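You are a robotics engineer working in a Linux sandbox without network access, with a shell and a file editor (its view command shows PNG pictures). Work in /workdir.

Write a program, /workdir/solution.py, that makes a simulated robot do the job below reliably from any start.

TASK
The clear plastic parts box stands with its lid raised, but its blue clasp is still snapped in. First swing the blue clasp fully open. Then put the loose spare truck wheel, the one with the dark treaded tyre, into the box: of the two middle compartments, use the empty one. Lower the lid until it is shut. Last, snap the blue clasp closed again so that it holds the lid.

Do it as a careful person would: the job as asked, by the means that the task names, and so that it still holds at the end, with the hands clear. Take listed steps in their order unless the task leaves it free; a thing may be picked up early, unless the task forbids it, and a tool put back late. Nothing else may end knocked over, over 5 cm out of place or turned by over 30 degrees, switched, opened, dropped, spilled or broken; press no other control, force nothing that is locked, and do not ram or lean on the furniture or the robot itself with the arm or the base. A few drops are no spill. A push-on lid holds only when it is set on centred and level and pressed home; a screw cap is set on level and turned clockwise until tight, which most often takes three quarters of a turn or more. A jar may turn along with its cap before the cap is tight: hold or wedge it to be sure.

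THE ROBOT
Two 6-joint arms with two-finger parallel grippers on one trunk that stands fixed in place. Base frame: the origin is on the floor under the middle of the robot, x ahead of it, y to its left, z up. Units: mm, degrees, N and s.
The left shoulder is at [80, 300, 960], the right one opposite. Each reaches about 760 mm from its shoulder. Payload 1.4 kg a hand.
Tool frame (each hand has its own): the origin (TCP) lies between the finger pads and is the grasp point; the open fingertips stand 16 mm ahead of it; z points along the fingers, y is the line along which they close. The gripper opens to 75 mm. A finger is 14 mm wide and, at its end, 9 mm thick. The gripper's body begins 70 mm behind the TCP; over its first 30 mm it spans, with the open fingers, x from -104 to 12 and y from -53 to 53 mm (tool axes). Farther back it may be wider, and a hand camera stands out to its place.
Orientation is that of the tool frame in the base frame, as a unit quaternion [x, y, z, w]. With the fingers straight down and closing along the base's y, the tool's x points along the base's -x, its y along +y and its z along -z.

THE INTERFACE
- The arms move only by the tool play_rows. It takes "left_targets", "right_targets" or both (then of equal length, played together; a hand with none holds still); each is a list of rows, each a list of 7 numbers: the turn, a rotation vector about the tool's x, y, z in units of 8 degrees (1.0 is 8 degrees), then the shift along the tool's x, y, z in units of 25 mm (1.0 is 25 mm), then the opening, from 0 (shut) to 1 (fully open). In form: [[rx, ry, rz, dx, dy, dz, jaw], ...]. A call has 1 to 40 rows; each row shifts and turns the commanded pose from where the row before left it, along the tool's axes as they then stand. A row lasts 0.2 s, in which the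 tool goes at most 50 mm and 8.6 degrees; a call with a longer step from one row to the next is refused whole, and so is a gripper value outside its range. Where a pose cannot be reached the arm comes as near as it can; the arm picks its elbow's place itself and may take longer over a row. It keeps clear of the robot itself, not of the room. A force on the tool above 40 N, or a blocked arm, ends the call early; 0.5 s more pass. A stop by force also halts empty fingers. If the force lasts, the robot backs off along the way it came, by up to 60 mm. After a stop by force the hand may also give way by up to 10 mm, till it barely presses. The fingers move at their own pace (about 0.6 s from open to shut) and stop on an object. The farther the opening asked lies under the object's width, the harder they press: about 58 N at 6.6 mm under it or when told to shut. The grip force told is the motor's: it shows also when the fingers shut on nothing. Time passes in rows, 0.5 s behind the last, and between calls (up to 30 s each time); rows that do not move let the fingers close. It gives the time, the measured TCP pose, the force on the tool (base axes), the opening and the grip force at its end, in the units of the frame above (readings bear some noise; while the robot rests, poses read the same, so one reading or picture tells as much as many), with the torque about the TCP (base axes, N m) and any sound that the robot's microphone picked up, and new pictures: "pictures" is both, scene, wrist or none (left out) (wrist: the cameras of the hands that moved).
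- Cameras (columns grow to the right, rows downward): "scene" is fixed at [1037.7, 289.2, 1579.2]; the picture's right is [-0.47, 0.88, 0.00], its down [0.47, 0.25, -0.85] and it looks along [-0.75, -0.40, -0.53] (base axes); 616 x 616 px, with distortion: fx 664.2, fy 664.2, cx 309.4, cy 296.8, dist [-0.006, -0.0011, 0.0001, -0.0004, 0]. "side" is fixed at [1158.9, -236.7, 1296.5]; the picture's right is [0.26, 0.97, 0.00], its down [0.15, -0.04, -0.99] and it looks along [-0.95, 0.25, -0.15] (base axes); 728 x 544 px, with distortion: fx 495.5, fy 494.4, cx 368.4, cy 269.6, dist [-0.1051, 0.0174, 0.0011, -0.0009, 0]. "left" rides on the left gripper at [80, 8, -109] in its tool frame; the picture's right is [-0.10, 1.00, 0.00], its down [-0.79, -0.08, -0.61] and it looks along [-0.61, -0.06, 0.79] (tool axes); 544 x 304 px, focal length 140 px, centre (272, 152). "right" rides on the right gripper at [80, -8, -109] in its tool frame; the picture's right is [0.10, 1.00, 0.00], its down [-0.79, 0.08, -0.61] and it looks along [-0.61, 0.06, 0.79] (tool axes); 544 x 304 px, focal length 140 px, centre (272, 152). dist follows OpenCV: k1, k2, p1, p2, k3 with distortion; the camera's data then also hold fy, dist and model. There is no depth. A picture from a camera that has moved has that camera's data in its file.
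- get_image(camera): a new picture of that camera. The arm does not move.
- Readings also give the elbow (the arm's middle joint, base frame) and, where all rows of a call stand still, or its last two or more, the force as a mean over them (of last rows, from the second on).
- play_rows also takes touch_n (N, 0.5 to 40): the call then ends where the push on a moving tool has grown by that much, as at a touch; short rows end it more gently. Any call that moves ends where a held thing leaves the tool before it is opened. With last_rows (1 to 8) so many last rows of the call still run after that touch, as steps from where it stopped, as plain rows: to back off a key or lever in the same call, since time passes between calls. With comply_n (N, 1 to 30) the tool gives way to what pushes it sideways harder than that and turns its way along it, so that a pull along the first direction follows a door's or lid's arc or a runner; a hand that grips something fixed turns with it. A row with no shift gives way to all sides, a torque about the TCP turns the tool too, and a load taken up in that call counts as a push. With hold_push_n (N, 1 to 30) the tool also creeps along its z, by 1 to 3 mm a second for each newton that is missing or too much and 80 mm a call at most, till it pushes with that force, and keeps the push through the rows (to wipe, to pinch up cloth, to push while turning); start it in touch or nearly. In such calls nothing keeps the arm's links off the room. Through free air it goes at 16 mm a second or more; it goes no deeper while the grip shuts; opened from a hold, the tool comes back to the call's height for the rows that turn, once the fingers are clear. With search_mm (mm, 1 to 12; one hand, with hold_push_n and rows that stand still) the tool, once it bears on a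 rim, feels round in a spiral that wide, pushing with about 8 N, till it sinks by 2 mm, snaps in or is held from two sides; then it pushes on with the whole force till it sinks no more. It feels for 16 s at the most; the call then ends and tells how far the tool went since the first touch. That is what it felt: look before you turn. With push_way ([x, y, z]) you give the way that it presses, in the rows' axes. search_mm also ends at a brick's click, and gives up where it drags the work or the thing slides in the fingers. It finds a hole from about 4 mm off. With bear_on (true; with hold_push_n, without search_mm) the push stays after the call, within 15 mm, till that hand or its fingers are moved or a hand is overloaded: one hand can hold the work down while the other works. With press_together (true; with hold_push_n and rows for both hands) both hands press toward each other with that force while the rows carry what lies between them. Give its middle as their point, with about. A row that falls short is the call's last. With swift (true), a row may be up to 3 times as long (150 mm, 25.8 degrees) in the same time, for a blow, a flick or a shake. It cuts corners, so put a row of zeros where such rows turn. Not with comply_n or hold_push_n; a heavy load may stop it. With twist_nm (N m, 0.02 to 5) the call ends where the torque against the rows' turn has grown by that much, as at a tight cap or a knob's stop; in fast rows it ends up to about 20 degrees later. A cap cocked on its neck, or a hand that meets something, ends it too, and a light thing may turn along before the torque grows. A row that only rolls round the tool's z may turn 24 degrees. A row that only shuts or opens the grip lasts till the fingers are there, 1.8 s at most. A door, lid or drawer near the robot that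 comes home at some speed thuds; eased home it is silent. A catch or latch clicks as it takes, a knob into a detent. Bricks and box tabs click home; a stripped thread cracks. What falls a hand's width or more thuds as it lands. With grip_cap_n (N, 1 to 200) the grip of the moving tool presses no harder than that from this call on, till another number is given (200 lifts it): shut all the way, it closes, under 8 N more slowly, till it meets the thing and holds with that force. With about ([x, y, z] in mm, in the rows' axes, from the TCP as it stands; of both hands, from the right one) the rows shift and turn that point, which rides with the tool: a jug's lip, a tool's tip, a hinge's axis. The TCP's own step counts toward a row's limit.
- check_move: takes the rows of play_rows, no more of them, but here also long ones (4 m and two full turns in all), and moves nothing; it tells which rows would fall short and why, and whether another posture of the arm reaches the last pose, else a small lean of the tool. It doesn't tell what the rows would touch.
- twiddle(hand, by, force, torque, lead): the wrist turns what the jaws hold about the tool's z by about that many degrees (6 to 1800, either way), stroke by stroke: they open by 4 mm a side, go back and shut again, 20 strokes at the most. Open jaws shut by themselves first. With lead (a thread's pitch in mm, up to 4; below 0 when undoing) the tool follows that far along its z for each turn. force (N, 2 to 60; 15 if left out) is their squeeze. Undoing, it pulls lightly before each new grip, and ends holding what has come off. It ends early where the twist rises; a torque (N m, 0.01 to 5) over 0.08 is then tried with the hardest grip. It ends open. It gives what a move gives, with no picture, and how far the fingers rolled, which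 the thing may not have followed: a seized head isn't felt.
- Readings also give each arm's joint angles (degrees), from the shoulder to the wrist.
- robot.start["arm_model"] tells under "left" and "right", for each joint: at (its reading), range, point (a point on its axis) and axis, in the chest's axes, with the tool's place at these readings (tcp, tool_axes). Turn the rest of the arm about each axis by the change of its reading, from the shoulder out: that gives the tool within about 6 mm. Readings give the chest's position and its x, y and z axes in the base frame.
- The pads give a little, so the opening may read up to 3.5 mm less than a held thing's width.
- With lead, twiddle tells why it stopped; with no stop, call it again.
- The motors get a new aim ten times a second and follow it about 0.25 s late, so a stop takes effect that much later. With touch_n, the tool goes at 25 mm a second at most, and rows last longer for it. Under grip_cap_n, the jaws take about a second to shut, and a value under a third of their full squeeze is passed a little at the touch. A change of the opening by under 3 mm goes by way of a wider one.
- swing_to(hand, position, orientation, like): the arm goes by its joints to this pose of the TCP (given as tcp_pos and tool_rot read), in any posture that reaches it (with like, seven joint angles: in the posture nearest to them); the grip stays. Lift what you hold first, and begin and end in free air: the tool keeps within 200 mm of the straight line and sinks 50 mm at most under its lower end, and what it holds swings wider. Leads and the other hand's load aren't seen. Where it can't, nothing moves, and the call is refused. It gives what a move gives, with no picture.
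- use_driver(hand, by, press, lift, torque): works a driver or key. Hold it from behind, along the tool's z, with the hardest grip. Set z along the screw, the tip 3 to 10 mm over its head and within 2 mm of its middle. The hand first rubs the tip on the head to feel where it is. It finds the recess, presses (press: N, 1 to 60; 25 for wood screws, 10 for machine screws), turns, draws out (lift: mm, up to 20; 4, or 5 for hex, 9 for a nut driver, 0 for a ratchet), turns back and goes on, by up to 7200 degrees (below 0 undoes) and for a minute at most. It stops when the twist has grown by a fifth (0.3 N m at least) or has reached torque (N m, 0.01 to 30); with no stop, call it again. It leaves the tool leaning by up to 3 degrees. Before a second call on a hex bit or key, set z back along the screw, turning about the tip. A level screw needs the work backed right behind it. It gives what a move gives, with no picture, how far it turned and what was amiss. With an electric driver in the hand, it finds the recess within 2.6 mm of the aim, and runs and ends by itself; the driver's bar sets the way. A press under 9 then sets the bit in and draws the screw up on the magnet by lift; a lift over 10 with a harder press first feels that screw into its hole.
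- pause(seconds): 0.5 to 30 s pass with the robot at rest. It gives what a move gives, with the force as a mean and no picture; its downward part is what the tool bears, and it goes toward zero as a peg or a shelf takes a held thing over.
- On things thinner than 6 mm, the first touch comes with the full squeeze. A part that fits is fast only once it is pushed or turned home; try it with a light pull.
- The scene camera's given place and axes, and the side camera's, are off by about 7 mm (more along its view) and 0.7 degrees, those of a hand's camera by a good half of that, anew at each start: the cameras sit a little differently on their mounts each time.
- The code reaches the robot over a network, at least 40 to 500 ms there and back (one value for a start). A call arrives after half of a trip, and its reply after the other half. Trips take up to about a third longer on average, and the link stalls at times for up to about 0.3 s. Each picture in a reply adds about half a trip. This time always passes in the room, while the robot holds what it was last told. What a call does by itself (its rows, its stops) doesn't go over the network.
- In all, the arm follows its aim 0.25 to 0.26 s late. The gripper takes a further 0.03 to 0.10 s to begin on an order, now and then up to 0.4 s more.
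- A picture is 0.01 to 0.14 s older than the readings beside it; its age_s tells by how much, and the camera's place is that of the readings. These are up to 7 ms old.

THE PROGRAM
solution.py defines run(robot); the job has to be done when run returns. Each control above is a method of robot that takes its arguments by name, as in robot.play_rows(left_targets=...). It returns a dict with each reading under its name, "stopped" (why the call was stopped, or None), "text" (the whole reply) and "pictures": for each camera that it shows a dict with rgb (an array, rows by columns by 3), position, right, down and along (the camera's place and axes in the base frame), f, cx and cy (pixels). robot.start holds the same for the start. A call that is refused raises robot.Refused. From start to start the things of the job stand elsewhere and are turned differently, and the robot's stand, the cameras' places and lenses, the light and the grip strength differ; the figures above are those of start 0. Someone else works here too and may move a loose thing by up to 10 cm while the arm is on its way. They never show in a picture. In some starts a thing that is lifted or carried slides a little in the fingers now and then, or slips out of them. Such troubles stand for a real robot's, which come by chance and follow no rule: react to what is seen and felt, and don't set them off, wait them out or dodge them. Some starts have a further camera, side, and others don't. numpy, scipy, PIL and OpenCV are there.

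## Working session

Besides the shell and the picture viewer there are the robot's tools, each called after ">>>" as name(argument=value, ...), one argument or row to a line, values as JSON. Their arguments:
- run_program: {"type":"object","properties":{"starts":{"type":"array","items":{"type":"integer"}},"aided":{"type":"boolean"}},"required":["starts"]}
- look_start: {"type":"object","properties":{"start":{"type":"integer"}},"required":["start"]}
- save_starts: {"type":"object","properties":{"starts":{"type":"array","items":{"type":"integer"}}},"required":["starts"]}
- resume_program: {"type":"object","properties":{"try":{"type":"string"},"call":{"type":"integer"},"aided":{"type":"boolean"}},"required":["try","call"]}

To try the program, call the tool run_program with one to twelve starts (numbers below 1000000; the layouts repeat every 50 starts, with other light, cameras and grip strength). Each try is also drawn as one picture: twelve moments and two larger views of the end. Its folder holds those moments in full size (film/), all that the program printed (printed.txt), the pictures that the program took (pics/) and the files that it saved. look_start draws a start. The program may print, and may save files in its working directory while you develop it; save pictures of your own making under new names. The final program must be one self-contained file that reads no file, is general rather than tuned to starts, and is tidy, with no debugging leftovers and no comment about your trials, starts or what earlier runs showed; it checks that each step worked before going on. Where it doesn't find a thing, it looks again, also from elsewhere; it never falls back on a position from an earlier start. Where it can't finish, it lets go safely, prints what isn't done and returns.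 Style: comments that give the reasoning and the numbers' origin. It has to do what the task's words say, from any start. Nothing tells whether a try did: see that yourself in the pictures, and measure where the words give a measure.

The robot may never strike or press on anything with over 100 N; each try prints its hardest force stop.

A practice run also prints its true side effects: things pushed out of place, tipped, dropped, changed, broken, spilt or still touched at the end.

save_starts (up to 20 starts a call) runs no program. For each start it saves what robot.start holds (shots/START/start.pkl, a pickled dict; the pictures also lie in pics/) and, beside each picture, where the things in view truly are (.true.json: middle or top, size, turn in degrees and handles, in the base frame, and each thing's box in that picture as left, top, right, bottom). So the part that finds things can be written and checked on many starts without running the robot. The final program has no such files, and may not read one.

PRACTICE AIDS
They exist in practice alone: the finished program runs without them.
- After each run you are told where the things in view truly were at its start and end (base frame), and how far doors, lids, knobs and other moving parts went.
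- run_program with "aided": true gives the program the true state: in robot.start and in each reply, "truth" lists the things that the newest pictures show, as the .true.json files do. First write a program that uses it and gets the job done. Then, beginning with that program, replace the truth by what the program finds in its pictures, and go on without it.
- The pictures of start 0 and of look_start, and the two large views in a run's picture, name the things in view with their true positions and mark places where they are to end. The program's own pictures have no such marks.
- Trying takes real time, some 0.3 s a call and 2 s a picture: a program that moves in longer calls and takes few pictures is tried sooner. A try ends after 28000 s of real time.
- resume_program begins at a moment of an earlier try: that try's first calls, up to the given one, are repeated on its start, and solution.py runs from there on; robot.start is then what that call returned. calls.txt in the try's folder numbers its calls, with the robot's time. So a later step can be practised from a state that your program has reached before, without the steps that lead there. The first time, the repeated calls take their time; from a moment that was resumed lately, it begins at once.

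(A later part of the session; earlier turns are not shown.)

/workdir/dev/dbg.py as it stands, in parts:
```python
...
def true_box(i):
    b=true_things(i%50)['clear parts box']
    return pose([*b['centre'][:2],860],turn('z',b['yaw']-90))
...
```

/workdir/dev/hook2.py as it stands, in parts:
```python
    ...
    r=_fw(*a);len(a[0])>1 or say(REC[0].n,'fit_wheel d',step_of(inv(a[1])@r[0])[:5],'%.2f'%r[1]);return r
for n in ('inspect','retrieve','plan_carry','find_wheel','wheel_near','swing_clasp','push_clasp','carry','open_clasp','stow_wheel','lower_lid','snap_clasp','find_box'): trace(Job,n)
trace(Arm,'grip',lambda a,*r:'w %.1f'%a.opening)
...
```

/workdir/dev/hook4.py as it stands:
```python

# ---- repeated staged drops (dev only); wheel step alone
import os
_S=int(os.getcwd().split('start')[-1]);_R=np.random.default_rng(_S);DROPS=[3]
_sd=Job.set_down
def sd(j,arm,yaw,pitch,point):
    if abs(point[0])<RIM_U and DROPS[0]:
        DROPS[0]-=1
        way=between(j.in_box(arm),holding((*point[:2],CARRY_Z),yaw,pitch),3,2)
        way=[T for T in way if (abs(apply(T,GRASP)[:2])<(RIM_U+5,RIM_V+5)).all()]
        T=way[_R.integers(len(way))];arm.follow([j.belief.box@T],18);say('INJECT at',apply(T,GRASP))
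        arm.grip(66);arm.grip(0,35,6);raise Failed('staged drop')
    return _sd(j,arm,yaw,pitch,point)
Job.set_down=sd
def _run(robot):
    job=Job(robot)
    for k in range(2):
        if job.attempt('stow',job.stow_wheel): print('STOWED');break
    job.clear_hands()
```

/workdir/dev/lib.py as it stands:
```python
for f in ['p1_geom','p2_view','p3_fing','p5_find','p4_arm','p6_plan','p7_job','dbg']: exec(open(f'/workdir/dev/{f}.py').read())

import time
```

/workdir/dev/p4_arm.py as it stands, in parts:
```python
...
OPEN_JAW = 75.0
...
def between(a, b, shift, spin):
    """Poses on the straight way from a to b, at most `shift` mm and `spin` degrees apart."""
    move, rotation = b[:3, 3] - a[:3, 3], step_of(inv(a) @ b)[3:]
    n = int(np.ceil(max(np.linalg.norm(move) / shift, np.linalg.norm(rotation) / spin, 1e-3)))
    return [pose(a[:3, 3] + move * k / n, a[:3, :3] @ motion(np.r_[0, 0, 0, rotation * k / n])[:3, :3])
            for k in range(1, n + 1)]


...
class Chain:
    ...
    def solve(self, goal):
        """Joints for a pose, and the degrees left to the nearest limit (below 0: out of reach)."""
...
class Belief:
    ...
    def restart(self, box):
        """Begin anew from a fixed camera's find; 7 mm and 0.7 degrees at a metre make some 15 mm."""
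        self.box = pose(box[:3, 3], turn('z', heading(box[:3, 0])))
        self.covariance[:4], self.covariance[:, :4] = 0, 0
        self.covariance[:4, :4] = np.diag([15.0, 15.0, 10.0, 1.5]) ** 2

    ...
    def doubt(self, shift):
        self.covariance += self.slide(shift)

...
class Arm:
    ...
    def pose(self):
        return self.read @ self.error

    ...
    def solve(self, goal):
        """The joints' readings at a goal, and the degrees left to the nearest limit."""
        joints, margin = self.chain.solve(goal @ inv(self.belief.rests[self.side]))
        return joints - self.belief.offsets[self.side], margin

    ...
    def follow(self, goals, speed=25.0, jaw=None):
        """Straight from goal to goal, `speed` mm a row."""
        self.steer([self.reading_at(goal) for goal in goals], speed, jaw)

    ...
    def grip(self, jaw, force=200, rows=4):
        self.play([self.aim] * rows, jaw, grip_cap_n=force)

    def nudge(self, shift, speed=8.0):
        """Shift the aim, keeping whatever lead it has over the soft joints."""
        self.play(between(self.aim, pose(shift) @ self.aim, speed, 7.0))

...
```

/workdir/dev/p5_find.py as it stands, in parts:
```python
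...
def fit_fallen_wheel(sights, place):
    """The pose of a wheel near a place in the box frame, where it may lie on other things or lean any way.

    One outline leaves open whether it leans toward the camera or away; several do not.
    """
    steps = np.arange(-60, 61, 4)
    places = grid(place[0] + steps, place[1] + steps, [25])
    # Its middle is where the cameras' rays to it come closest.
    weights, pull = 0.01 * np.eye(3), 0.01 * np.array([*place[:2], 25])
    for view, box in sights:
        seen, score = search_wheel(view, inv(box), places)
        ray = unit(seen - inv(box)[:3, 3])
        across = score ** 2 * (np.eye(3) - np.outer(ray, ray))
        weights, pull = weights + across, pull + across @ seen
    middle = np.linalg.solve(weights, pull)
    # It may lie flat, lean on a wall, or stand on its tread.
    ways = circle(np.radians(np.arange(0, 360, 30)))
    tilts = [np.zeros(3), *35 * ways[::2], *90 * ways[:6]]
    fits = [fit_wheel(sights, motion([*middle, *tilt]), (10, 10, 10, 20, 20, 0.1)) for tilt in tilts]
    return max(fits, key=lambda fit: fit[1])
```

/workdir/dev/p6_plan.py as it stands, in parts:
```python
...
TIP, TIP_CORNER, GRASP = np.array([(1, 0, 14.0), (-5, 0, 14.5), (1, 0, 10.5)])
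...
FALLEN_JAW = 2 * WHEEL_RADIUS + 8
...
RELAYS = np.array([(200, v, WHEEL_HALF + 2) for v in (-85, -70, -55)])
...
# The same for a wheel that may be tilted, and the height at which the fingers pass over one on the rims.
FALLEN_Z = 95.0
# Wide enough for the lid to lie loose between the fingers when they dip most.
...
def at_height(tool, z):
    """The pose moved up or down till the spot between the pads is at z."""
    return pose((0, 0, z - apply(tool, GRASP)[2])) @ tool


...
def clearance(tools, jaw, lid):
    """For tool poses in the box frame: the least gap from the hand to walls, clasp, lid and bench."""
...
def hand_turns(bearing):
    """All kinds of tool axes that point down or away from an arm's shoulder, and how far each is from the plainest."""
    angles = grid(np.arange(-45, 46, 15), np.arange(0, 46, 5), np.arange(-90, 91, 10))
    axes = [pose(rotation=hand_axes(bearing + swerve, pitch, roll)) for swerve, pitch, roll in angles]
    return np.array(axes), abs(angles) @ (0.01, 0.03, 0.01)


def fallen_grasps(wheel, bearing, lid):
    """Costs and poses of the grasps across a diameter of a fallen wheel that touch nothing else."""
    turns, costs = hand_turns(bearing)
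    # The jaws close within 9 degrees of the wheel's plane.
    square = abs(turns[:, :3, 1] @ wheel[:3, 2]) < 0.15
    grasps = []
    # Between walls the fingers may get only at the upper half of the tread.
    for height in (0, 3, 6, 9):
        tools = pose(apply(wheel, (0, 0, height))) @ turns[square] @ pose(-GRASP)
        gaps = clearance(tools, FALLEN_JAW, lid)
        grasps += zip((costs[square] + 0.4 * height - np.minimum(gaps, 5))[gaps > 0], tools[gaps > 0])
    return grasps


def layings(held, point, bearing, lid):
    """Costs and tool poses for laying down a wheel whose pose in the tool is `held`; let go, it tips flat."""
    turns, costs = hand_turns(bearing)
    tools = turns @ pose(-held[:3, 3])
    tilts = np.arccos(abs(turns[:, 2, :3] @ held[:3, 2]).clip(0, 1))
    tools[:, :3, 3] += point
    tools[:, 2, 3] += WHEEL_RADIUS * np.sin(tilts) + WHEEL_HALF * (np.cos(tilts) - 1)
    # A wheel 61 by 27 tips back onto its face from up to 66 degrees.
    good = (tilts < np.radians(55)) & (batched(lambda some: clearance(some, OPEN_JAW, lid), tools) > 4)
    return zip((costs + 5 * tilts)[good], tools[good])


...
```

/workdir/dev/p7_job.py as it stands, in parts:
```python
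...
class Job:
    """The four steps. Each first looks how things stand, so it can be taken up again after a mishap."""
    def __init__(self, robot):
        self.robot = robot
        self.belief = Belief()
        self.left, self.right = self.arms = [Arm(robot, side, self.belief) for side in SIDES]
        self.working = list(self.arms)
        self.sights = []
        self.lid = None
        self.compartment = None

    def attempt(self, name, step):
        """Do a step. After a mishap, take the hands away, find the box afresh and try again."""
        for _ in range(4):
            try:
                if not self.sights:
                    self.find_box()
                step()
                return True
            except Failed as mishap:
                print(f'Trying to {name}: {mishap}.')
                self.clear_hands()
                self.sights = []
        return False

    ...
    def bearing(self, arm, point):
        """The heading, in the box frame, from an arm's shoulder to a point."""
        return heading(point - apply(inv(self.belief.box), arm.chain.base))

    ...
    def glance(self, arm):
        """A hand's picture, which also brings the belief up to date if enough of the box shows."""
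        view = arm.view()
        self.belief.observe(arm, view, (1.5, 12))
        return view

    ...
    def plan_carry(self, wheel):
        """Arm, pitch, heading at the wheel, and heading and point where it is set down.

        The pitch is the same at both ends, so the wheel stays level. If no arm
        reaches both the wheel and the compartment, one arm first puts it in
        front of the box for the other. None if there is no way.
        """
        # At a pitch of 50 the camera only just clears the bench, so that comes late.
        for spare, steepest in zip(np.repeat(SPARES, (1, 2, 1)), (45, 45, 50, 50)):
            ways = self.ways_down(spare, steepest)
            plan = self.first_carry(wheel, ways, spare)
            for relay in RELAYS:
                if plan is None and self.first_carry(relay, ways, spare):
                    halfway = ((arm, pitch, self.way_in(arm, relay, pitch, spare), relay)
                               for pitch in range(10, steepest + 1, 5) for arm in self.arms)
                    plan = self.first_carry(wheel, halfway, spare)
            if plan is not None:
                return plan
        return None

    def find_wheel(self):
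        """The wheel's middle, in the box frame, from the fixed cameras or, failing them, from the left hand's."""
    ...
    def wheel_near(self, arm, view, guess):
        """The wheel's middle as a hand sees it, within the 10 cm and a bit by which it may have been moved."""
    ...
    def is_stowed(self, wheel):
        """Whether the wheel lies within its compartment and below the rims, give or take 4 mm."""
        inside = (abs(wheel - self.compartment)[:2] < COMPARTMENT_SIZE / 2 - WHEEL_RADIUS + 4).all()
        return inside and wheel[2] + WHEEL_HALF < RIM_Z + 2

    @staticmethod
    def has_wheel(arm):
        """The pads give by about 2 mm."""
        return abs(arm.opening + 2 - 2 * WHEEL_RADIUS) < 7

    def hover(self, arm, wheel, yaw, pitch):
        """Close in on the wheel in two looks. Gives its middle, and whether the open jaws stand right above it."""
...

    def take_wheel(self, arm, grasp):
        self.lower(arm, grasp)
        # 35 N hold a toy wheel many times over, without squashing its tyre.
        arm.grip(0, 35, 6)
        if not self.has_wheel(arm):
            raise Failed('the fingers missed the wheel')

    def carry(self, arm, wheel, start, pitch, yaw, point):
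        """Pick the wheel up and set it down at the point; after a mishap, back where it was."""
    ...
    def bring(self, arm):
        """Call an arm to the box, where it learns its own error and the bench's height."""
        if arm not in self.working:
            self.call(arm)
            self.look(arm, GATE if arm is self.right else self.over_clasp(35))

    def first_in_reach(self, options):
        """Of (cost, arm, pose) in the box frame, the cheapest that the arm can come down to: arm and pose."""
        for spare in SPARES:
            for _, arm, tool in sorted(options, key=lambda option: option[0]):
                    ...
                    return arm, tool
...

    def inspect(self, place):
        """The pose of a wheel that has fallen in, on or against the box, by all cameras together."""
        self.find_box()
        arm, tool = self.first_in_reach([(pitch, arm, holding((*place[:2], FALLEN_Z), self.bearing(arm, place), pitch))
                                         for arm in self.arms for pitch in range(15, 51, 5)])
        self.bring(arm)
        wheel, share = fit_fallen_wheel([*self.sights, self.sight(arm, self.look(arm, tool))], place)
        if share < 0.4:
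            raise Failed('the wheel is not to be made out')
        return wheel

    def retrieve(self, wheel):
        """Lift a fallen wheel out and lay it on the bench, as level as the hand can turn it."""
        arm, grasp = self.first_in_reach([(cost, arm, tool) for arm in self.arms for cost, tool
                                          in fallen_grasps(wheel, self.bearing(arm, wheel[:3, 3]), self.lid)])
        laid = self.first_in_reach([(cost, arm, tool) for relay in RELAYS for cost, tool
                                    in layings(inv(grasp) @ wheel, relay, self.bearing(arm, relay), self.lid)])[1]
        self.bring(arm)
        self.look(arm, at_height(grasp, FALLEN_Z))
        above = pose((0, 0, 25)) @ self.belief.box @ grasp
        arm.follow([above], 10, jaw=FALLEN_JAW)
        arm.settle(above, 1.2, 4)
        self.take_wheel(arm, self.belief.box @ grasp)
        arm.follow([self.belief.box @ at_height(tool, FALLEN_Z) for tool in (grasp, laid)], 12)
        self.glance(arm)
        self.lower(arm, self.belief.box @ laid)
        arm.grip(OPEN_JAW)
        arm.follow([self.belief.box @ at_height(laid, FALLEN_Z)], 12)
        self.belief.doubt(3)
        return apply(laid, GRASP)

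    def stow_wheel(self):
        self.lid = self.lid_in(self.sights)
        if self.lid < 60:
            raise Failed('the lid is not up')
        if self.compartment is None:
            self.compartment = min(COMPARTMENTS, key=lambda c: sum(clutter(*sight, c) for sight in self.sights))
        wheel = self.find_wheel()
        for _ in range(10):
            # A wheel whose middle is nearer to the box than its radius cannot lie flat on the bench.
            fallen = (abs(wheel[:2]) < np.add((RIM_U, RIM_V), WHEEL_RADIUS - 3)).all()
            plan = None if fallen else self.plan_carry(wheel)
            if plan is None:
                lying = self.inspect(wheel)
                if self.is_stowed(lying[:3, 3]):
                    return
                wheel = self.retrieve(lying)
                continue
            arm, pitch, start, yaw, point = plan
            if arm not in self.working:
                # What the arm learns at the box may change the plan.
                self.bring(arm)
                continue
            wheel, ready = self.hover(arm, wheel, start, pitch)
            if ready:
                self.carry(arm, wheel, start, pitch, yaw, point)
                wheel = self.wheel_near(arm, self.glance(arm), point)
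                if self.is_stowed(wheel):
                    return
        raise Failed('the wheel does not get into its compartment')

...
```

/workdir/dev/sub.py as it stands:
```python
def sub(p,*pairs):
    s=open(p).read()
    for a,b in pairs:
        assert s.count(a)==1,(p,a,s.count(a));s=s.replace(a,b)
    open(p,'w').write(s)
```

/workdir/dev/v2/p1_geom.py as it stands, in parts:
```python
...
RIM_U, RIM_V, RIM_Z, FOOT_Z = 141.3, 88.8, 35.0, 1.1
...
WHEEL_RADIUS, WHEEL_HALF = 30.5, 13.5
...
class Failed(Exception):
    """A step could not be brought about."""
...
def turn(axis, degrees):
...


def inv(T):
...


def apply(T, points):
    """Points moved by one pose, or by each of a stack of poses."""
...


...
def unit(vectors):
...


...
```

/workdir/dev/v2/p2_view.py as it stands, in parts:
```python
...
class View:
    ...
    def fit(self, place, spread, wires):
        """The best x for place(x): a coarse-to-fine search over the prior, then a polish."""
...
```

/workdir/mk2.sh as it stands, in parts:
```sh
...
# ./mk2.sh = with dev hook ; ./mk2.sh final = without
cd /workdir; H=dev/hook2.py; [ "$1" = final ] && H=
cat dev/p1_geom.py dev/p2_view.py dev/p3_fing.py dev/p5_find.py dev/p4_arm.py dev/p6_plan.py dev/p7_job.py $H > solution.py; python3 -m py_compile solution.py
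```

```bash
cd /workdir; python3 - <<'E'
exec(open('/workdir/dev/sub.py').read())
sub('dev/p5_find.py',("""    return max(fits, key=lambda fit: fit[1])
""","""    wheel, share = max(fits, key=lambda fit: fit[1])
    # Either face may be up; the upper one is to be the wheel's +z.
    return wheel @ pose(rotation=turn('x', 180 * (wheel[2, 2] < 0))), share
"""))
s=open('dev/p6_plan.py').read()
a=s.index('def fallen_grasps');b=s.index('def layings')
s=s[:a]+'''def stands(wheel):
    """Whether a wheel is more than 60 degrees off flat."""
    return wheel[2, 2] < 0.5


def fallen_grasps(wheel, bearing, lid):
    """Costs and poses of the grasps of a fallen wheel that touch nothing else."""
    turns, costs = hand_turns(bearing)
    axial = abs(turns[:, :3, 1] @ wheel[:3, 2])
    if stands(wheel):
        # Across the faces, high up, where no wall is near. The pads turn it by up to 20 degrees.
        way, depths, fitting = unit((0, 0, 1) - wheel[2, 2] * wheel[:3, 2]), (15, 18), axial > 0.94
        costs = costs + 40 * (1 - axial)
    else:
        # Across a diameter, within 9 degrees. Between walls only the upper half of the tread may be free.
        way, depths, fitting = wheel[:3, 2], (0, 3, 6, 9), axial < 0.15
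    grasps = []
    for depth in depths if fitting.any() else ():
        tools = pose(wheel[:3, 3] + depth * way) @ turns[fitting] @ pose(-GRASP)
        gaps = clearance(tools, FALLEN_JAW, lid)
        grasps += zip((costs[fitting] + 0.4 * depth - np.minimum(gaps, 5))[gaps > 0], tools[gaps > 0])
    return grasps


'''.replace('depths','offsets').replace('depth','offset')+s[b:]
s=s.replace("FALLEN_Z = 95.0","FALLEN_Z = 102.0")
open('dev/p6_plan.py','w').write(s)
sub('dev/p7_job.py',
("""        self.compartment = None

""","""        self.compartment = None
        self.retrying = False

"""),
("""        for _ in range(4):
            try:
                if not self.sights:""","""        for count in range(5):
            self.retrying = count > 0
            try:
                if not self.sights:"""),
("""        # At a pitch of 50 the camera""","""        # A wheel whose middle is nearer to the box than its radius cannot lie flat on the bench.
        if (abs(wheel[:2]) < np.add((RIM_U, RIM_V), WHEEL_RADIUS - 3)).all():
            return None
        # At a pitch of 50 the camera"""),
("""    def has_wheel(arm):
        \"\"\"The pads give by about 2 mm.\"\"\"
        return abs(arm.opening + 2 - 2 * WHEEL_RADIUS) < 7
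""","""    def has_wheel(arm, width=2 * WHEEL_RADIUS):
        \"\"\"The pads give by about 2 mm.\"\"\"
        return abs(arm.opening + 2 - width) < 7
"""),
("""    def take_wheel(self, arm, grasp):
""","""    def take_wheel(self, arm, grasp, width=2 * WHEEL_RADIUS):
"""),
("""        if not self.has_wheel(arm):
            raise Failed('the fingers missed the wheel')""","""        if not self.has_wheel(arm, width):
            raise Failed('the fingers missed the wheel')"""),
("""        if share < 0.4:
            raise Failed('the wheel is not to be made out')""","""        # The right pose explains two thirds of the outlines or more; a wrong tilt, about half.
        if share < 0.55:
            raise Failed('the wheel is not to be made out')"""),
("""        \"\"\"The pose of a wheel that has fallen in, on or against the box, by all cameras together.\"\"\"""",
"""        \"\"\"The pose of a wheel that may have fallen any way, by all cameras together.\"\"\""""),
("""        self.take_wheel(arm, self.belief.box @ grasp)
""","""        self.take_wheel(arm, self.belief.box @ grasp, 2 * (WHEEL_HALF if stands(wheel) else WHEEL_RADIUS))
"""),
("""        arm.grip(OPEN_JAW)
        arm.follow([self.belief.box @ at_height(laid, FALLEN_Z)], 12)
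        self.belief.doubt(3)
        return apply(laid, GRASP)
""","""        arm.grip(OPEN_JAW)
        # Back along the fingers first: one of them may be under the wheel.
        arm.nudge(-35 * arm.pose[:3, 2], 5)
        arm.follow([self.belief.box @ at_height(laid, FALLEN_Z)], 12)
        self.belief.doubt(3)
        return self.wheel_near(arm, self.glance(arm), apply(laid, GRASP))

    def recover(self, place):
        \"\"\"The middle of a wheel that may have fallen any way, once it lies stowed or ready to be carried.\"\"\"
        wheel = self.inspect(place)
        middle = wheel[:3, 3]
        # A flat wheel's fit leans by up to 5 degrees; this allows for 8.
        if self.is_stowed(middle) or wheel[2, 2] > 0.99 and self.plan_carry(middle):
            return middle
        return self.retrieve(wheel)
"""))
s=open('dev/p7_job.py').read()
a=s.index("        wheel = self.find_wheel()\n        for _ in range(10)");b=s.index("        raise Failed('the wheel does not get into")
s=s[:a]+'''        wheel = self.find_wheel()
        if self.retrying:
            wheel = self.recover(wheel)
        for _ in range(10):
            if self.is_stowed(wheel):
                return
            plan = self.plan_carry(wheel)
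            if plan is None:
                wheel = self.recover(wheel)
                continue
            arm, pitch, start, yaw, point = plan
            if arm not in self.working:
                # What the arm learns at the box may change the plan.
                self.bring(arm)
                continue
            wheel, ready = self.hover(arm, wheel, start, pitch)
            if ready:
                self.carry(arm, wheel, start, pitch, yaw, point)
                wheel = self.wheel_near(arm, self.glance(arm), point)
'''+s[b:]
open('dev/p7_job.py','w').write(s)
E
cat > tmp/res2.py <<'E'
exec(open('/workdir/dev/lib.py').read())
from multiprocessing import Pool
st=pickle.load(open('shots/47/start.pkl','rb'))
class R: start=st
def one(k):
    r=np.random.default_rng(k);lay=int(r.integers(50))
    c=np.array([r.choice([0,0,95,95,-95]),r.choice([-44,44]),34.])+np.r_[r.uniform(-14,14,2),0]
    h=r.uniform(0,180);w=pose(c,turn('z',h)@turn('y',89))
    j=Job(R);j.belief.restart(true_box(lay));j.lid=85;t=time.time();s='%d %s h%.0f '%(lay,c.round(),h)
    try:
        o=[(c,a,T) for a in j.arms for c,T in fallen_grasps(w,j.bearing(a,w[:3,3]),85)]
        a,T=j.first_in_reach(o);s+='%d %s z%s y%s '%(len(o),a.side,T[:3,2].round(1),T[:3,1].round(1))
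        o=[(c,a,X) for r in RELAYS for c,X in layings(inv(T)@w,r,j.bearing(a,r),85)]
        X=j.first_in_reach(o)[1];s+='laid %d z%s tilt %.0f'%(len(o),X[:3,2].round(1),np.degrees(np.arccos(abs((X@inv(T)@w)[2,2]))))
        ps=between(at_height(T,FALLEN_Z),at_height(X,FALLEN_Z),20,7)
        s+=' way %.0f gap %.0f'%(min(a.solve(j.belief.box@p)[1] for p in ps),clearance(ps,30,85).min())
    except Failed as e: s+='FAIL %d'%len(o)
    return s+' %.1fs'%(time.time()-t)
if __name__=='__main__':
    with Pool(4) as p: print('\n'.join(p.map(one,range(32))))
E
OMP_NUM_THREADS=1 python3 tmp/res2.py
```

```text
42 [82. 30. 34.] h146 764 left z[-0.2 -0.3 -0.9] y[ 0.9 -0.5 -0.1] laid 332 z[-0.4 -0.6 -0.7] tilt 44 way 20 gap 53 1.3s
23 [85. 57. 34.] h56 636 right z[ 0.1 -0.1 -1. ] y[ 0.6  0.8 -0. ] laid 256 z[ 0.2 -0.7 -0.7] tilt 44 way 10 gap 52 1.3s
41 [  9. -55.  34.] h108 676 left z[-0.6 -0.2 -0.8] y[ 0.3 -1.   0. ] laid 336 z[-0.5 -0.5 -0.7] tilt 44 way 35 gap 50 1.2s
40 [  8. -42.  34.] h17 626 right z[ 0.2 -0.7 -0.7] y[1.  0.2 0. ] laid 264 z[-0.2 -0.7 -0.7] tilt 41 way 19 gap 49 1.2s
36 [-82.  32.  34.] h109 333 right z[-0.7 -0.2 -0.7] y[ 0.3 -1.   0. ] laid 233 z[ 0.  -0.7 -0.7] tilt 46 way 43 gap 26 1.3s
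33 [-95. -50.  34.] h10 FAIL 8 0.4s
22 [91. 40. 34.] h178 752 right z[ 0.  -0.5 -0.9] y[1. 0. 0.] laid 263 z[ 0.1 -0.7 -0.7] tilt 42 way 32 gap 49 1.4s
47 [103.  36.  34.] h54 626 left z[-0.3  0.1 -0.9] y[-0.6 -0.8  0.1] laid 399 z[-0.5 -0.5 -0.7] tilt 38 way 18 gap 54 1.7s
35 [ -5. -36.  34.] h157 766 right z[-0.2 -0.5 -0.9] y[ 1.  -0.3  0. ] laid 275 z[ 0.1 -0.7 -0.7] tilt 42 way 33 gap 50 1.4s
21 [-92.  52.  34.] h129 137 right z[-0.4 -0.5 -0.8] y[ 0.6 -0.8  0.1] laid 356 z[ 0.1 -0.7 -0.7] tilt 39 way 43 gap 0 1.5s
38 [-86. -54.  34.] h92 313 right z[-0.6 -0.4 -0.7] y[ 0.3 -0.9  0.2] laid 652 z[ 0.2 -0.7 -0.7] tilt 30 way 38 gap 10 1.6s
6 [ 3. 31. 34.] h27 616 right z[ 0.  -0.2 -1. ] y[ 0.9  0.4 -0.1] laid 221 z[ 0.2 -0.7 -0.7] tilt 44 way 13 gap 51 2.2s
30 [-9. 35. 34.] h63 619 right z[ 0.1 -0.2 -1. ] y[ 0.5  0.8 -0.2] laid 302 z[-0.  -0.7 -0.7] tilt 34 way 13 gap 31 1.8s
44 [-86.  37.  34.] h14 120 right z[-0.2 -0.5 -0.8] y[ 0.9  0.1 -0.3] FAIL 427 2.0s
7 [-89.  54.  34.] h115 213 right z[-0.6 -0.3 -0.8] y[ 0.4 -0.9  0. ] laid 265 z[ 0.2 -0.7 -0.7] tilt 44 way 42 gap 3 1.2s
46 [91. 31. 34.] h103 694 right z[-0.  -0.1 -1. ] y[ 0.3 -1.   0.1] laid 306 z[ 0.  -0.7 -0.7] tilt 40 way 10 gap 55 1.9s
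26 [84. 40. 34.] h112 736 right z[-0.1 -0.1 -1. ] y[ 0.3 -0.9  0.1] laid 287 z[ 0.1 -0.7 -0.7] tilt 42 way 11 gap 55 1.7s
37 [-93. -48.  34.] h39 FAIL 27 0.3s
44 [ -6. -56.  34.] h175 798 left z[-0.1 -0.7 -0.7] y[ 1.  -0.1  0. ] laid 323 z[-0.4 -0.6 -0.7] tilt 44 way 35 gap 50 1.6s
29 [ 89. -56.  34.] h56 608 left z[-0.2 -0.1 -1. ] y[-0.5 -0.8  0.2] laid 504 z[-0.4 -0.6 -0.7] tilt 33 way 16 gap 57 2.6s
44 [-11. -43.  34.] h74 564 left z[-0.7  0.1 -0.7] y[-0.2 -1.   0. ] laid 308 z[-0.4 -0.6 -0.7] tilt 40 way 35 gap 50 1.8s
15 [101. -56.  34.] h114 658 left z[-0.3 -0.2 -0.9] y[ 0.5 -0.9  0. ] laid 336 z[-0.6 -0.4 -0.7] tilt 42 way 26 gap 55 1.6s
38 [-12.  48.  34.] h83 641 left z[-0.7  0.  -0.7] y[-0. -1.  0.] laid 315 z[-0.6 -0.4 -0.7] tilt 40 way 35 gap 50 2.0s
1 [ 85. -55.  34.] h118 711 left z[-0.6 -0.3 -0.7] y[ 0.5 -0.9  0. ] laid 357 z[-0.6 -0.4 -0.7] tilt 44 way 44 gap 53 1.3s
19 [ 2. 44. 34.] h102 660 left z[-0.6 -0.1 -0.8] y[ 0.2 -1.   0. ] laid 312 z[-0.5 -0.5 -0.7] tilt 46 way 44 gap 50 1.4s
25 [-8. 40. 34.] h0 662 right z[-0.  -0.3 -1. ] y[ 1.  -0.1  0. ] laid 262 z[ 0.1 -0.7 -0.7] tilt 43 way 17 gap 51 1.9s
43 [83. 50. 34.] h146 756 right z[-0.1 -0.3 -1. ] y[ 0.8 -0.5  0.1] laid 345 z[ 0.1 -0.7 -0.7] tilt 40 way 17 gap 54 2.2s
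0 [ 84. -49.  34.] h168 757 right z[-0.1 -0.4 -0.9] y[ 1.  -0.3  0. ] laid 228 z[ 0.1 -0.7 -0.7] tilt 46 way 30 gap 53 1.2s
33 [-88. -57.  34.] h9 FAIL 113 0.6s
46 [ 1. 37. 34.] h23 598 right z[ 0.1 -0.2 -1. ] y[0.9 0.3 0. ] laid 278 z[ 0.  -0.7 -0.7] tilt 43 way 13 gap 51 1.0s
5 [-11.  47.  34.] h141 752 left z[-0.5 -0.4 -0.8] y[ 0.8 -0.6 -0.1] laid 325 z[-0.4 -0.6 -0.7] tilt 41 way 44 gap 50 1.7s
27 [-90. -45.  34.] h122 185 right z[-0.4 -0.6 -0.7] y[ 0.7 -0.7  0.1] laid 545 z[ 0.1 -0.7 -0.7] tilt 29 way 33 gap 3 1.7s
```

```bash
cd /workdir; python3 - <<'E'
exec(open('/workdir/dev/sub.py').read())
sub('dev/p7_job.py',("""        return self.wheel_near(arm, self.glance(arm), apply(laid, GRASP))
""","""        return np.r_[apply(laid, GRASP)[:2], WHEEL_HALF]
"""),("""        \"\"\"Lift a fallen wheel out and lay it on the bench, as level as the hand can turn it.\"\"\"""",
"""        \"\"\"Lift a fallen wheel and lay it on the bench, as level as the hand can turn it. Gives its middle.\"\"\""""))
sub('dev/hook2.py',("('inspect','retrieve',","('recover','retrieve',"))
E
./mk2.sh; cat dev/hook4.py >> solution.py; python3 -m py_compile solution.py; free -g | head -2
```

```text
               total        used        free      shared  buff/cache   available
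Mem:               3           0           3           0           0           3
```

>>> run_program(
  starts=[242,243,247,223,205,219,234,237],
  aided=true,
)

```text
start 242: the program ran to its end; ended at 456 s after 180 calls; force stops 0; side effects: none; picture: runs/020_start242/film.png
truly, at the start (base frame, mm): parts box clasp middle [457.0, 158.0, 891.0], turned to 0.0 degrees (shut 0.0, open 70.0); spare truck wheel middle [617.0, 388.0, 874.0], turned 92.0 degrees; middle right compartment top [542.0, 31.0, 863.0], turned -148.0 degrees; parts box lid middle [650.0, -57.0, 1042.0], turned to 85.0 degrees (shut 0.0, open 105.0); washer middle [494.0, 146.0, 865.0], turned -147.0 degrees; washer middle [491.0, 112.0, 865.0], turned -147.0 degrees; nut middle [579.0, 184.0, 868.0], turned -147.0 degrees; nut middle [568.0, 159.0, 868.0], turned -122.0 degrees; nut middle [558.0, 133.0, 868.0], turned -97.0 degrees; washer middle [489.0, 77.0, 865.0], turned -147.0 degrees; clear parts box middle [580.0, 55.0, 878.0], turned -148.0 degrees; ball bearing middle [626.0, 96.0, 867.0], turned -147.0 degrees; ball bearing middle [612.0, 63.0, 867.0], turned -147.0 degrees; blue spare wheel hub middle [666.0, -27.0, 873.0], turned -127.0 degrees; grey spare wheel hub middle [671.0, 23.0, 873.0], turned -147.0 degrees; white USB test lamp middle [797.0, 286.0, 864.0], turned 105.0 degrees
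truly, at the end (base frame, mm): parts box clasp middle [451.0, 159.0, 891.0], turned to 0.0 degrees (shut 0.0, open 70.0); spare truck wheel middle [544.0, 31.0, 878.0], turned 80.0 degrees; middle right compartment top [539.0, 33.0, 863.0], turned -147.0 degrees; parts box lid middle [647.0, -51.0, 1042.0], turned to 84.1 degrees (shut 0.0, open 105.0); washer middle [488.0, 147.0, 865.0], turned -145.0 degrees; washer middle [487.0, 113.0, 865.0], turned -145.0 degrees; nut middle [579.0, 190.0, 868.0], turned -141.0 degrees; nut middle [555.0, 133.0, 868.0], turned -99.0 degrees; washer middle [485.0, 79.0, 865.0], turned -145.0 degrees; nut middle [584.0, 145.0, 868.0], turned -142.0 degrees
truly, parts that move: parts box clasp turns from 0 (shut) to 70 (open) degrees: 0 at the start, 0 to 0 on the way, 0 at the end; parts box lid turns from 0 (shut) to 105 (open) degrees: 85 at the start, 84.1 to 85 on the way, 84.1 at the end
Trying to stow: staged drop.
Trying to stow: staged drop.
Trying to stow: staged drop.
STOWED

start 243: the program ran to its end; ended at 323 s after 115 calls; force stops 0; side effects: none; picture: runs/020_start243/film.png
truly, at the start (base frame, mm): parts box clasp middle [407.0, 10.0, 891.0], turned to 0.0 degrees (shut 0.0, open 70.0); spare truck wheel middle [550.0, 187.0, 874.0], turned 66.0 degrees; middle right compartment top [492.0, -117.0, 863.0], turned -148.0 degrees; parts box lid middle [600.0, -205.0, 1042.0], turned to 85.0 degrees (shut 0.0, open 105.0); washer middle [439.0, -71.0, 865.0], turned -147.0 degrees; clear parts box middle [530.0, -93.0, 878.0], turned -148.0 degrees; blue spare wheel hub middle [616.0, -175.0, 873.0], turned -127.0 degrees; washer middle [441.0, -36.0, 865.0], turned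 -147.0 degrees; ball bearing middle [562.0, -85.0, 867.0], turned -147.0 degrees; grey spare wheel hub middle [621.0, -125.0, 873.0], turned -147.0 degrees; nut middle [529.0, 36.0, 868.0], turned -147.0 degrees; washer middle [444.0, -2.0, 865.0], turned -147.0 degrees; ball bearing middle [576.0, -52.0, 867.0], turned -147.0 degrees; nut middle [508.0, -15.0, 868.0], turned -97.0 degrees; nut middle [518.0, 11.0, 868.0], turned -122.0 degrees; sponge middle [745.0, -300.0, 876.0]
truly, at the end (base frame, mm): parts box clasp middle [407.0, 10.0, 891.0], turned to 0.0 degrees (shut 0.0, open 70.0); spare truck wheel middle [493.0, -97.0, 897.0], turned 85.0 degrees; middle right compartment top [492.0, -117.0, 863.0], turned -148.0 degrees; parts box lid middle [600.0, -205.0, 1042.0], turned to 84.9 degrees (shut 0.0, open 105.0); washer middle [439.0, -70.0, 865.0], turned -147.0 degrees; clear parts box middle [530.0, -93.0, 878.0], turned -148.0 degrees; blue spare wheel hub middle [616.0, -175.0, 873.0], turned -127.0 degrees
truly, parts that move: parts box clasp turns from 0 (shut) to 70 (open) degrees: 0 at the start, 0 to 0 on the way, 0 at the end; parts box lid turns from 0 (shut) to 105 (open) degrees: 85 at the start, 84.9 to 85 on the way, 84.9 at the end
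Trying to stow: staged drop.
Trying to stow: the wheel is not to be seen.
Trying to stow: the wheel is not to be seen.
Trying to stow: the wheel is not to be seen.
Trying to stow: the wheel is not to be seen.
Trying to stow: the wheel is not to be seen.
Trying to stow: the wheel is not to be seen.
Trying to stow: the wheel is not to be seen.
Trying to stow: the wheel is not to be seen.
Trying to stow: the wheel is not to be seen.

start 247: the program ran to its end; ended at 304 s after 109 calls; force stops 0; side effects: none; picture: runs/020_start247/film.png
truly, at the start (base frame, mm): parts box clasp middle [439.0, 103.0, 891.0], turned to 0.0 degrees (shut 0.0, open 70.0); spare truck wheel middle [580.0, 270.0, 874.0], turned 17.0 degrees; middle right compartment top [524.0, -24.0, 863.0], turned -148.0 degrees; parts box lid middle [632.0, -112.0, 1042.0], turned to 85.0 degrees (shut 0.0, open 105.0); washer middle [476.0, 91.0, 865.0], turned -147.0 degrees; nut middle [561.0, 129.0, 868.0], turned -147.0 degrees; nut middle [550.0, 104.0, 868.0], turned -122.0 degrees; washer middle [473.0, 57.0, 865.0], turned -147.0 degrees; nut middle [540.0, 78.0, 868.0], turned -97.0 degrees; washer middle [471.0, 22.0, 865.0], turned -147.0 degrees; blue spare wheel hub middle [648.0, -82.0, 873.0], turned -127.0 degrees; ball bearing middle [608.0, 41.0, 867.0], turned -147.0 degrees; clear parts box middle [562.0, 0.0, 878.0], turned -148.0 degrees; sponge middle [745.0, -300.0, 876.0]; ball bearing middle [594.0, 8.0, 867.0], turned -147.0 degrees; grey spare wheel hub middle [653.0, -32.0, 873.0], turned -147.0 degrees
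truly, at the end (base frame, mm): parts box clasp middle [449.0, 134.0, 891.0], turned to 0.0 degrees (shut 0.0, open 70.0); spare truck wheel middle [530.0, 22.0, 878.0], turned 98.0 degrees; middle right compartment top [528.0, 3.0, 863.0], turned -150.0 degrees; parts box lid middle [632.0, -88.0, 1042.0], turned to 84.5 degrees (shut 0.0, open 105.0); washer middle [484.0, 117.0, 865.0], turned -149.0 degrees; nut middle [572.0, 153.0, 868.0], turned -151.0 degrees; washer middle [480.0, 83.0, 865.0], turned -149.0 degrees; nut middle [561.0, 125.0, 868.0], turned -125.0 degrees
truly, parts that move: parts box clasp turns from 0 (shut) to 70 (open) degrees: 0 at the start, 0 to 0 on the way, 0 at the end; parts box lid turns from 0 (shut) to 105 (open) degrees: 85 at the start, 84.5 to 85 on the way, 84.5 at the end
Trying to stow: staged drop.
Trying to stow: staged drop.
Trying to stow: the fingers missed the wheel.
STOWED

start 223: the program ran to its end; ended at 287 s after 115 calls; force stops 0; side effects: none; picture: runs/020_start223/film.png
truly, at the start (base frame, mm): parts box clasp middle [357.0, -25.0, 891.0], turned to 0.0 degrees (shut 0.0, open 70.0); spare truck wheel middle [436.0, 127.0, 874.0], turned -120.0 degrees; middle right compartment top [442.0, -152.0, 863.0], turned -148.0 degrees; parts box lid middle [550.0, -240.0, 1042.0], turned to 85.0 degrees (shut 0.0, open 105.0); washer middle [389.0, -106.0, 865.0], turned -147.0 degrees; washer middle [391.0, -71.0, 865.0], turned -147.0 degrees; clear parts box middle [480.0, -128.0, 878.0], turned -148.0 degrees; ball bearing middle [512.0, -120.0, 867.0], turned -147.0 degrees; blue spare wheel hub middle [566.0, -210.0, 873.0], turned -127.0 degrees; washer middle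 [394.0, -37.0, 865.0], turned -147.0 degrees; nut middle [458.0, -50.0, 868.0], turned -97.0 degrees; grey spare wheel hub middle [571.0, -160.0, 873.0], turned -147.0 degrees; ball bearing middle [526.0, -87.0, 867.0], turned -147.0 degrees; nut middle [479.0, 1.0, 868.0], turned -147.0 degrees; nut middle [468.0, -24.0, 868.0], turned -122.0 degrees; white USB test lamp middle [697.0, 103.0, 864.0], turned 105.0 degrees
truly, at the end (base frame, mm): parts box clasp middle [357.0, -21.0, 891.0], turned to 0.0 degrees (shut 0.0, open 70.0); spare truck wheel middle [445.0, -137.0, 878.0], turned -160.0 degrees; middle right compartment top [442.0, -149.0, 863.0], turned -148.0 degrees; parts box lid middle [549.0, -236.0, 1042.0], turned to 84.7 degrees (shut 0.0, open 105.0); washer middle [389.0, -102.0, 865.0], turned -147.0 degrees; blue spare wheel hub middle [566.0, -207.0, 873.0], turned -127.0 degrees; clear parts box middle [480.0, -125.0, 878.0], turned -148.0 degrees; washer middle [392.0, -68.0, 865.0], turned -147.0 degrees; ball bearing middle [512.0, -117.0, 867.0], turned -147.0 degrees; grey spare wheel hub middle [571.0, -157.0, 873.0], turned -147.0 degrees; nut middle [460.0, -69.0, 868.0], turned -148.0 degrees; washer middle [394.0, -34.0, 865.0], turned -147.0 degrees
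truly, parts that move: parts box clasp turns from 0 (shut) to 70 (open) degrees: 0 at the start, 0 to 0 on the way, 0 at the end; parts box lid turns from 0 (shut) to 105 (open) degrees: 85 at the start, 84.7 to 85 on the way, 84.7 at the end
Trying to stow: staged drop.
Trying to stow: the fingers missed the wheel.
Trying to stow: staged drop.
STOWED

start 205: the program ran to its end; ended at 493 s after 175 calls; force stops 0; side effects: none; picture: runs/020_start205/film.png
truly, at the start (base frame, mm): parts box clasp middle [459.0, 153.0, 891.0], turned to 0.0 degrees (shut 0.0, open 70.0); spare truck wheel middle [552.0, 386.0, 874.0], turned -23.0 degrees; middle right compartment top [544.0, 26.0, 863.0], turned -148.0 degrees; parts box lid middle [652.0, -62.0, 1042.0], turned to 85.0 degrees (shut 0.0, open 105.0); washer middle [496.0, 141.0, 865.0], turned -147.0 degrees; washer middle [493.0, 107.0, 865.0], turned -147.0 degrees; nut middle [581.0, 179.0, 868.0], turned -147.0 degrees; nut middle [570.0, 154.0, 868.0], turned -122.0 degrees; nut middle [560.0, 128.0, 868.0], turned -97.0 degrees; washer middle [491.0, 72.0, 865.0], turned -147.0 degrees; clear parts box middle [582.0, 50.0, 878.0], turned -148.0 degrees; ball bearing middle [628.0, 91.0, 867.0], turned -147.0 degrees; ball bearing middle [614.0, 58.0, 867.0], turned -147.0 degrees; sponge middle [745.0, -250.0, 876.0]; blue spare wheel hub middle [668.0, -32.0, 873.0], turned -127.0 degrees; grey spare wheel hub middle [673.0, 18.0, 873.0], turned -147.0 degrees
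truly, at the end (base frame, mm): parts box clasp middle [459.0, 153.0, 891.0], turned to 0.0 degrees (shut 0.0, open 70.0); spare truck wheel middle [561.0, 39.0, 894.0], turned -32.0 degrees; middle right compartment top [544.0, 26.0, 863.0], turned -148.0 degrees; parts box lid middle [652.0, -62.0, 1042.0], turned to 85.0 degrees (shut 0.0, open 105.0); washer middle [496.0, 141.0, 865.0], turned -147.0 degrees; washer middle [494.0, 107.0, 865.0], turned -147.0 degrees; nut middle [581.0, 179.0, 868.0], turned -147.0 degrees; nut middle [571.0, 154.0, 868.0], turned -121.0 degrees; nut middle [561.0, 129.0, 868.0], turned -97.0 degrees; washer middle [491.0, 72.0, 865.0], turned -147.0 degrees
truly, parts that move: parts box clasp turns from 0 (shut) to 70 (open) degrees: 0 at the start, 0 to 0 on the way, 0 at the end; parts box lid turns from 0 (shut) to 105 (open) degrees: 85 at the start, 85 to 85 on the way, 85 at the end
Trying to stow: staged drop.
Trying to stow: staged drop.
Trying to stow: the wheel is out of reach.
Trying to stow: the wheel is out of reach.
Trying to stow: the wheel is out of reach.
Trying to stow: the wheel is out of reach.
Trying to stow: the wheel is out of reach.
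Trying to stow: the wheel is out of reach.
Trying to stow: the wheel is out of reach.
Trying to stow: the left hand does not see the box.

start 219: the program ran to its end; ended at 389 s after 183 calls; force stops 0; side effects: parts box was pushed out of place; picture: runs/020_start219/film.png
truly, at the start (base frame, mm): parts box clasp middle [457.0, 114.0, 891.0], turned to 0.0 degrees (shut 0.0, open 70.0); spare truck wheel middle [652.0, 320.0, 874.0], turned -147.0 degrees; middle right compartment top [542.0, -13.0, 863.0], turned -148.0 degrees; parts box lid middle [650.0, -101.0, 1042.0], turned to 85.0 degrees (shut 0.0, open 105.0); washer middle [494.0, 102.0, 865.0], turned -147.0 degrees; nut middle [579.0, 140.0, 868.0], turned -147.0 degrees; washer middle [491.0, 68.0, 865.0], turned -147.0 degrees; nut middle [568.0, 115.0, 868.0], turned -122.0 degrees; nut middle [558.0, 89.0, 868.0], turned -97.0 degrees; washer middle [489.0, 33.0, 865.0], turned -147.0 degrees; ball bearing middle [626.0, 52.0, 867.0], turned -147.0 degrees; clear parts box middle [580.0, 11.0, 878.0], turned -148.0 degrees; blue spare wheel hub middle [666.0, -71.0, 873.0], turned -127.0 degrees; ball bearing middle [612.0, 19.0, 867.0], turned -147.0 degrees; grey spare wheel hub middle [671.0, -21.0, 873.0], turned -147.0 degrees; sponge middle [795.0, -350.0, 876.0]
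truly, at the end (base frame, mm): parts box clasp middle [439.0, 208.0, 891.0], turned to 0.0 degrees (shut 0.0, open 70.0); spare truck wheel middle [536.0, 79.0, 878.0], turned 10.0 degrees; middle right compartment top [527.0, 83.0, 863.0], turned -147.0 degrees; parts box lid middle [633.0, 2.0, 1042.0], turned to 82.6 degrees (shut 0.0, open 105.0); washer middle [475.0, 196.0, 865.0], turned -145.0 degrees; washer middle [474.0, 161.0, 865.0], turned -145.0 degrees; nut middle [557.0, 235.0, 868.0], turned -145.0 degrees; nut middle [548.0, 209.0, 868.0], turned -120.0 degrees; nut middle [540.0, 185.0, 868.0], turned -95.0 degrees; washer middle [472.0, 127.0, 865.0], turned -145.0 degrees
truly, parts that move: parts box clasp turns from 0 (shut) to 70 (open) degrees: 0 at the start, 0 to 0 on the way, 0 at the end; parts box lid turns from 0 (shut) to 105 (open) degrees: 85 at the start, 82.6 to 85 on the way, 82.6 at the end
Trying to stow: staged drop.
Trying to stow: staged drop.
Trying to stow: staged drop.
STOWED

start 234: the program ran to its end; ended at 554 s after 206 calls; force stops 0; side effects: none; picture: runs/020_start234/film.png
truly, at the start (base frame, mm): parts box clasp middle [460.0, 53.0, 891.0], turned to 0.0 degrees (shut 0.0, open 70.0); spare truck wheel middle [528.0, 257.0, 874.0], turned -135.0 degrees; middle right compartment top [545.0, -74.0, 863.0], turned -148.0 degrees; parts box lid middle [653.0, -162.0, 1042.0], turned to 85.0 degrees (shut 0.0, open 105.0); washer middle [497.0, 41.0, 865.0], turned -147.0 degrees; nut middle [582.0, 79.0, 868.0], turned -147.0 degrees; washer middle [492.0, -28.0, 865.0], turned -147.0 degrees; nut middle [571.0, 54.0, 868.0], turned -122.0 degrees; washer middle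 [494.0, 7.0, 865.0], turned -147.0 degrees; clear parts box middle [583.0, -50.0, 878.0], turned -148.0 degrees; nut middle [561.0, 28.0, 868.0], turned -97.0 degrees; blue spare wheel hub middle [669.0, -132.0, 873.0], turned -127.0 degrees; ball bearing middle [615.0, -42.0, 867.0], turned -147.0 degrees; sponge middle [745.0, -350.0, 876.0]; grey spare wheel hub middle [674.0, -82.0, 873.0], turned -147.0 degrees; ball bearing middle [629.0, -9.0, 867.0], turned -147.0 degrees
truly, at the end (base frame, mm): parts box clasp middle [451.0, 42.0, 891.0], turned to 0.0 degrees (shut 0.0, open 70.0); spare truck wheel middle [545.0, 51.0, 884.0], turned 59.0 degrees; middle right compartment top [541.0, -82.0, 863.0], turned -146.0 degrees; parts box lid middle [651.0, -164.0, 1042.0], turned to 84.5 degrees (shut 0.0, open 105.0)
truly, parts that move: parts box clasp turns from 0 (shut) to 70 (open) degrees: 0 at the start, 0 to 0.1 on the way, 0 at the end; parts box lid turns from 0 (shut) to 105 (open) degrees: 85 at the start, 84.5 to 85 on the way, 84.5 at the end
Trying to stow: the left arm stopped (stopped in row 3 (left hand): the held thing left the tool; the commanded pose is now the measured one).
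Trying to stow: staged drop.
Trying to stow: staged drop.
Trying to stow: the wheel is not to be made out.
Trying to stow: the wheel is not to be made out.
Trying to stow: the wheel is not to be made out.
Trying to stow: the wheel is not to be made out.
Trying to stow: the wheel is not to be made out.
Trying to stow: the wheel is not to be made out.
Trying to stow: the wheel is not to be made out.

start 237: the program ran to its end; ended at 489 s after 162 calls; force stops 0; side effects: parts box was pushed out of place; picture: runs/020_start237/film.png
truly, at the start (base frame, mm): parts box clasp middle [407.0, 15.0, 891.0], turned to 0.0 degrees (shut 0.0, open 70.0); spare truck wheel middle [513.0, 294.0, 874.0], turned 94.0 degrees; middle right compartment top [492.0, -112.0, 863.0], turned -148.0 degrees; parts box lid middle [600.0, -200.0, 1042.0], turned to 85.0 degrees (shut 0.0, open 105.0); washer middle [439.0, -66.0, 865.0], turned -147.0 degrees; clear parts box middle [530.0, -88.0, 878.0], turned -148.0 degrees; blue spare wheel hub middle [616.0, -170.0, 873.0], turned -127.0 degrees; washer middle [441.0, -31.0, 865.0], turned -147.0 degrees; ball bearing middle [562.0, -80.0, 867.0], turned -147.0 degrees; grey spare wheel hub middle [621.0, -120.0, 873.0], turned -147.0 degrees; nut middle [529.0, 41.0, 868.0], turned -147.0 degrees; washer middle [444.0, 3.0, 865.0], turned -147.0 degrees; nut middle [518.0, 16.0, 868.0], turned -122.0 degrees; ball bearing middle [576.0, -47.0, 867.0], turned -147.0 degrees; nut middle [508.0, -10.0, 868.0], turned -97.0 degrees; sponge middle [745.0, -250.0, 876.0]
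truly, at the end (base frame, mm): parts box clasp middle [403.0, 287.0, 891.0], turned to 0.0 degrees (shut 0.0, open 70.0); spare truck wheel middle [518.0, 298.0, 886.0], turned 95.0 degrees; middle right compartment top [479.0, 155.0, 863.0], turned -152.0 degrees; parts box lid middle [579.0, 64.0, 1042.0], turned to 83.2 degrees (shut 0.0, open 105.0); washer middle [438.0, 272.0, 865.0], turned -150.0 degrees; washer middle [434.0, 237.0, 865.0], turned -150.0 degrees; washer middle [429.0, 203.0, 865.0], turned -150.0 degrees; nut middle [502.0, 254.0, 868.0], turned -100.0 degrees; clear parts box middle [519.0, 176.0, 878.0], turned -152.0 degrees; ball bearing middle [568.0, 213.0, 867.0], turned -150.0 degrees; ball bearing middle [551.0, 181.0, 867.0], turned -150.0 degrees
truly, parts that move: parts box clasp turns from 0 (shut) to 70 (open) degrees: 0 at the start, 0 to 0 on the way, 0 at the end; parts box lid turns from 0 (shut) to 105 (open) degrees: 85 at the start, 83 to 85 on the way, 83.2 at the end
Trying to stow: staged drop.
Trying to stow: the wheel is out of reach.
Trying to stow: the wheel is out of reach.
Trying to stow: the wheel is out of reach.
Trying to stow: the wheel is out of reach.
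Trying to stow: the wheel is out of reach.
Trying to stow: the wheel is out of reach.
Trying to stow: the wheel is out of reach.
Trying to stow: the wheel is not to be made out.
Trying to stow: the left hand does not see the box.
```

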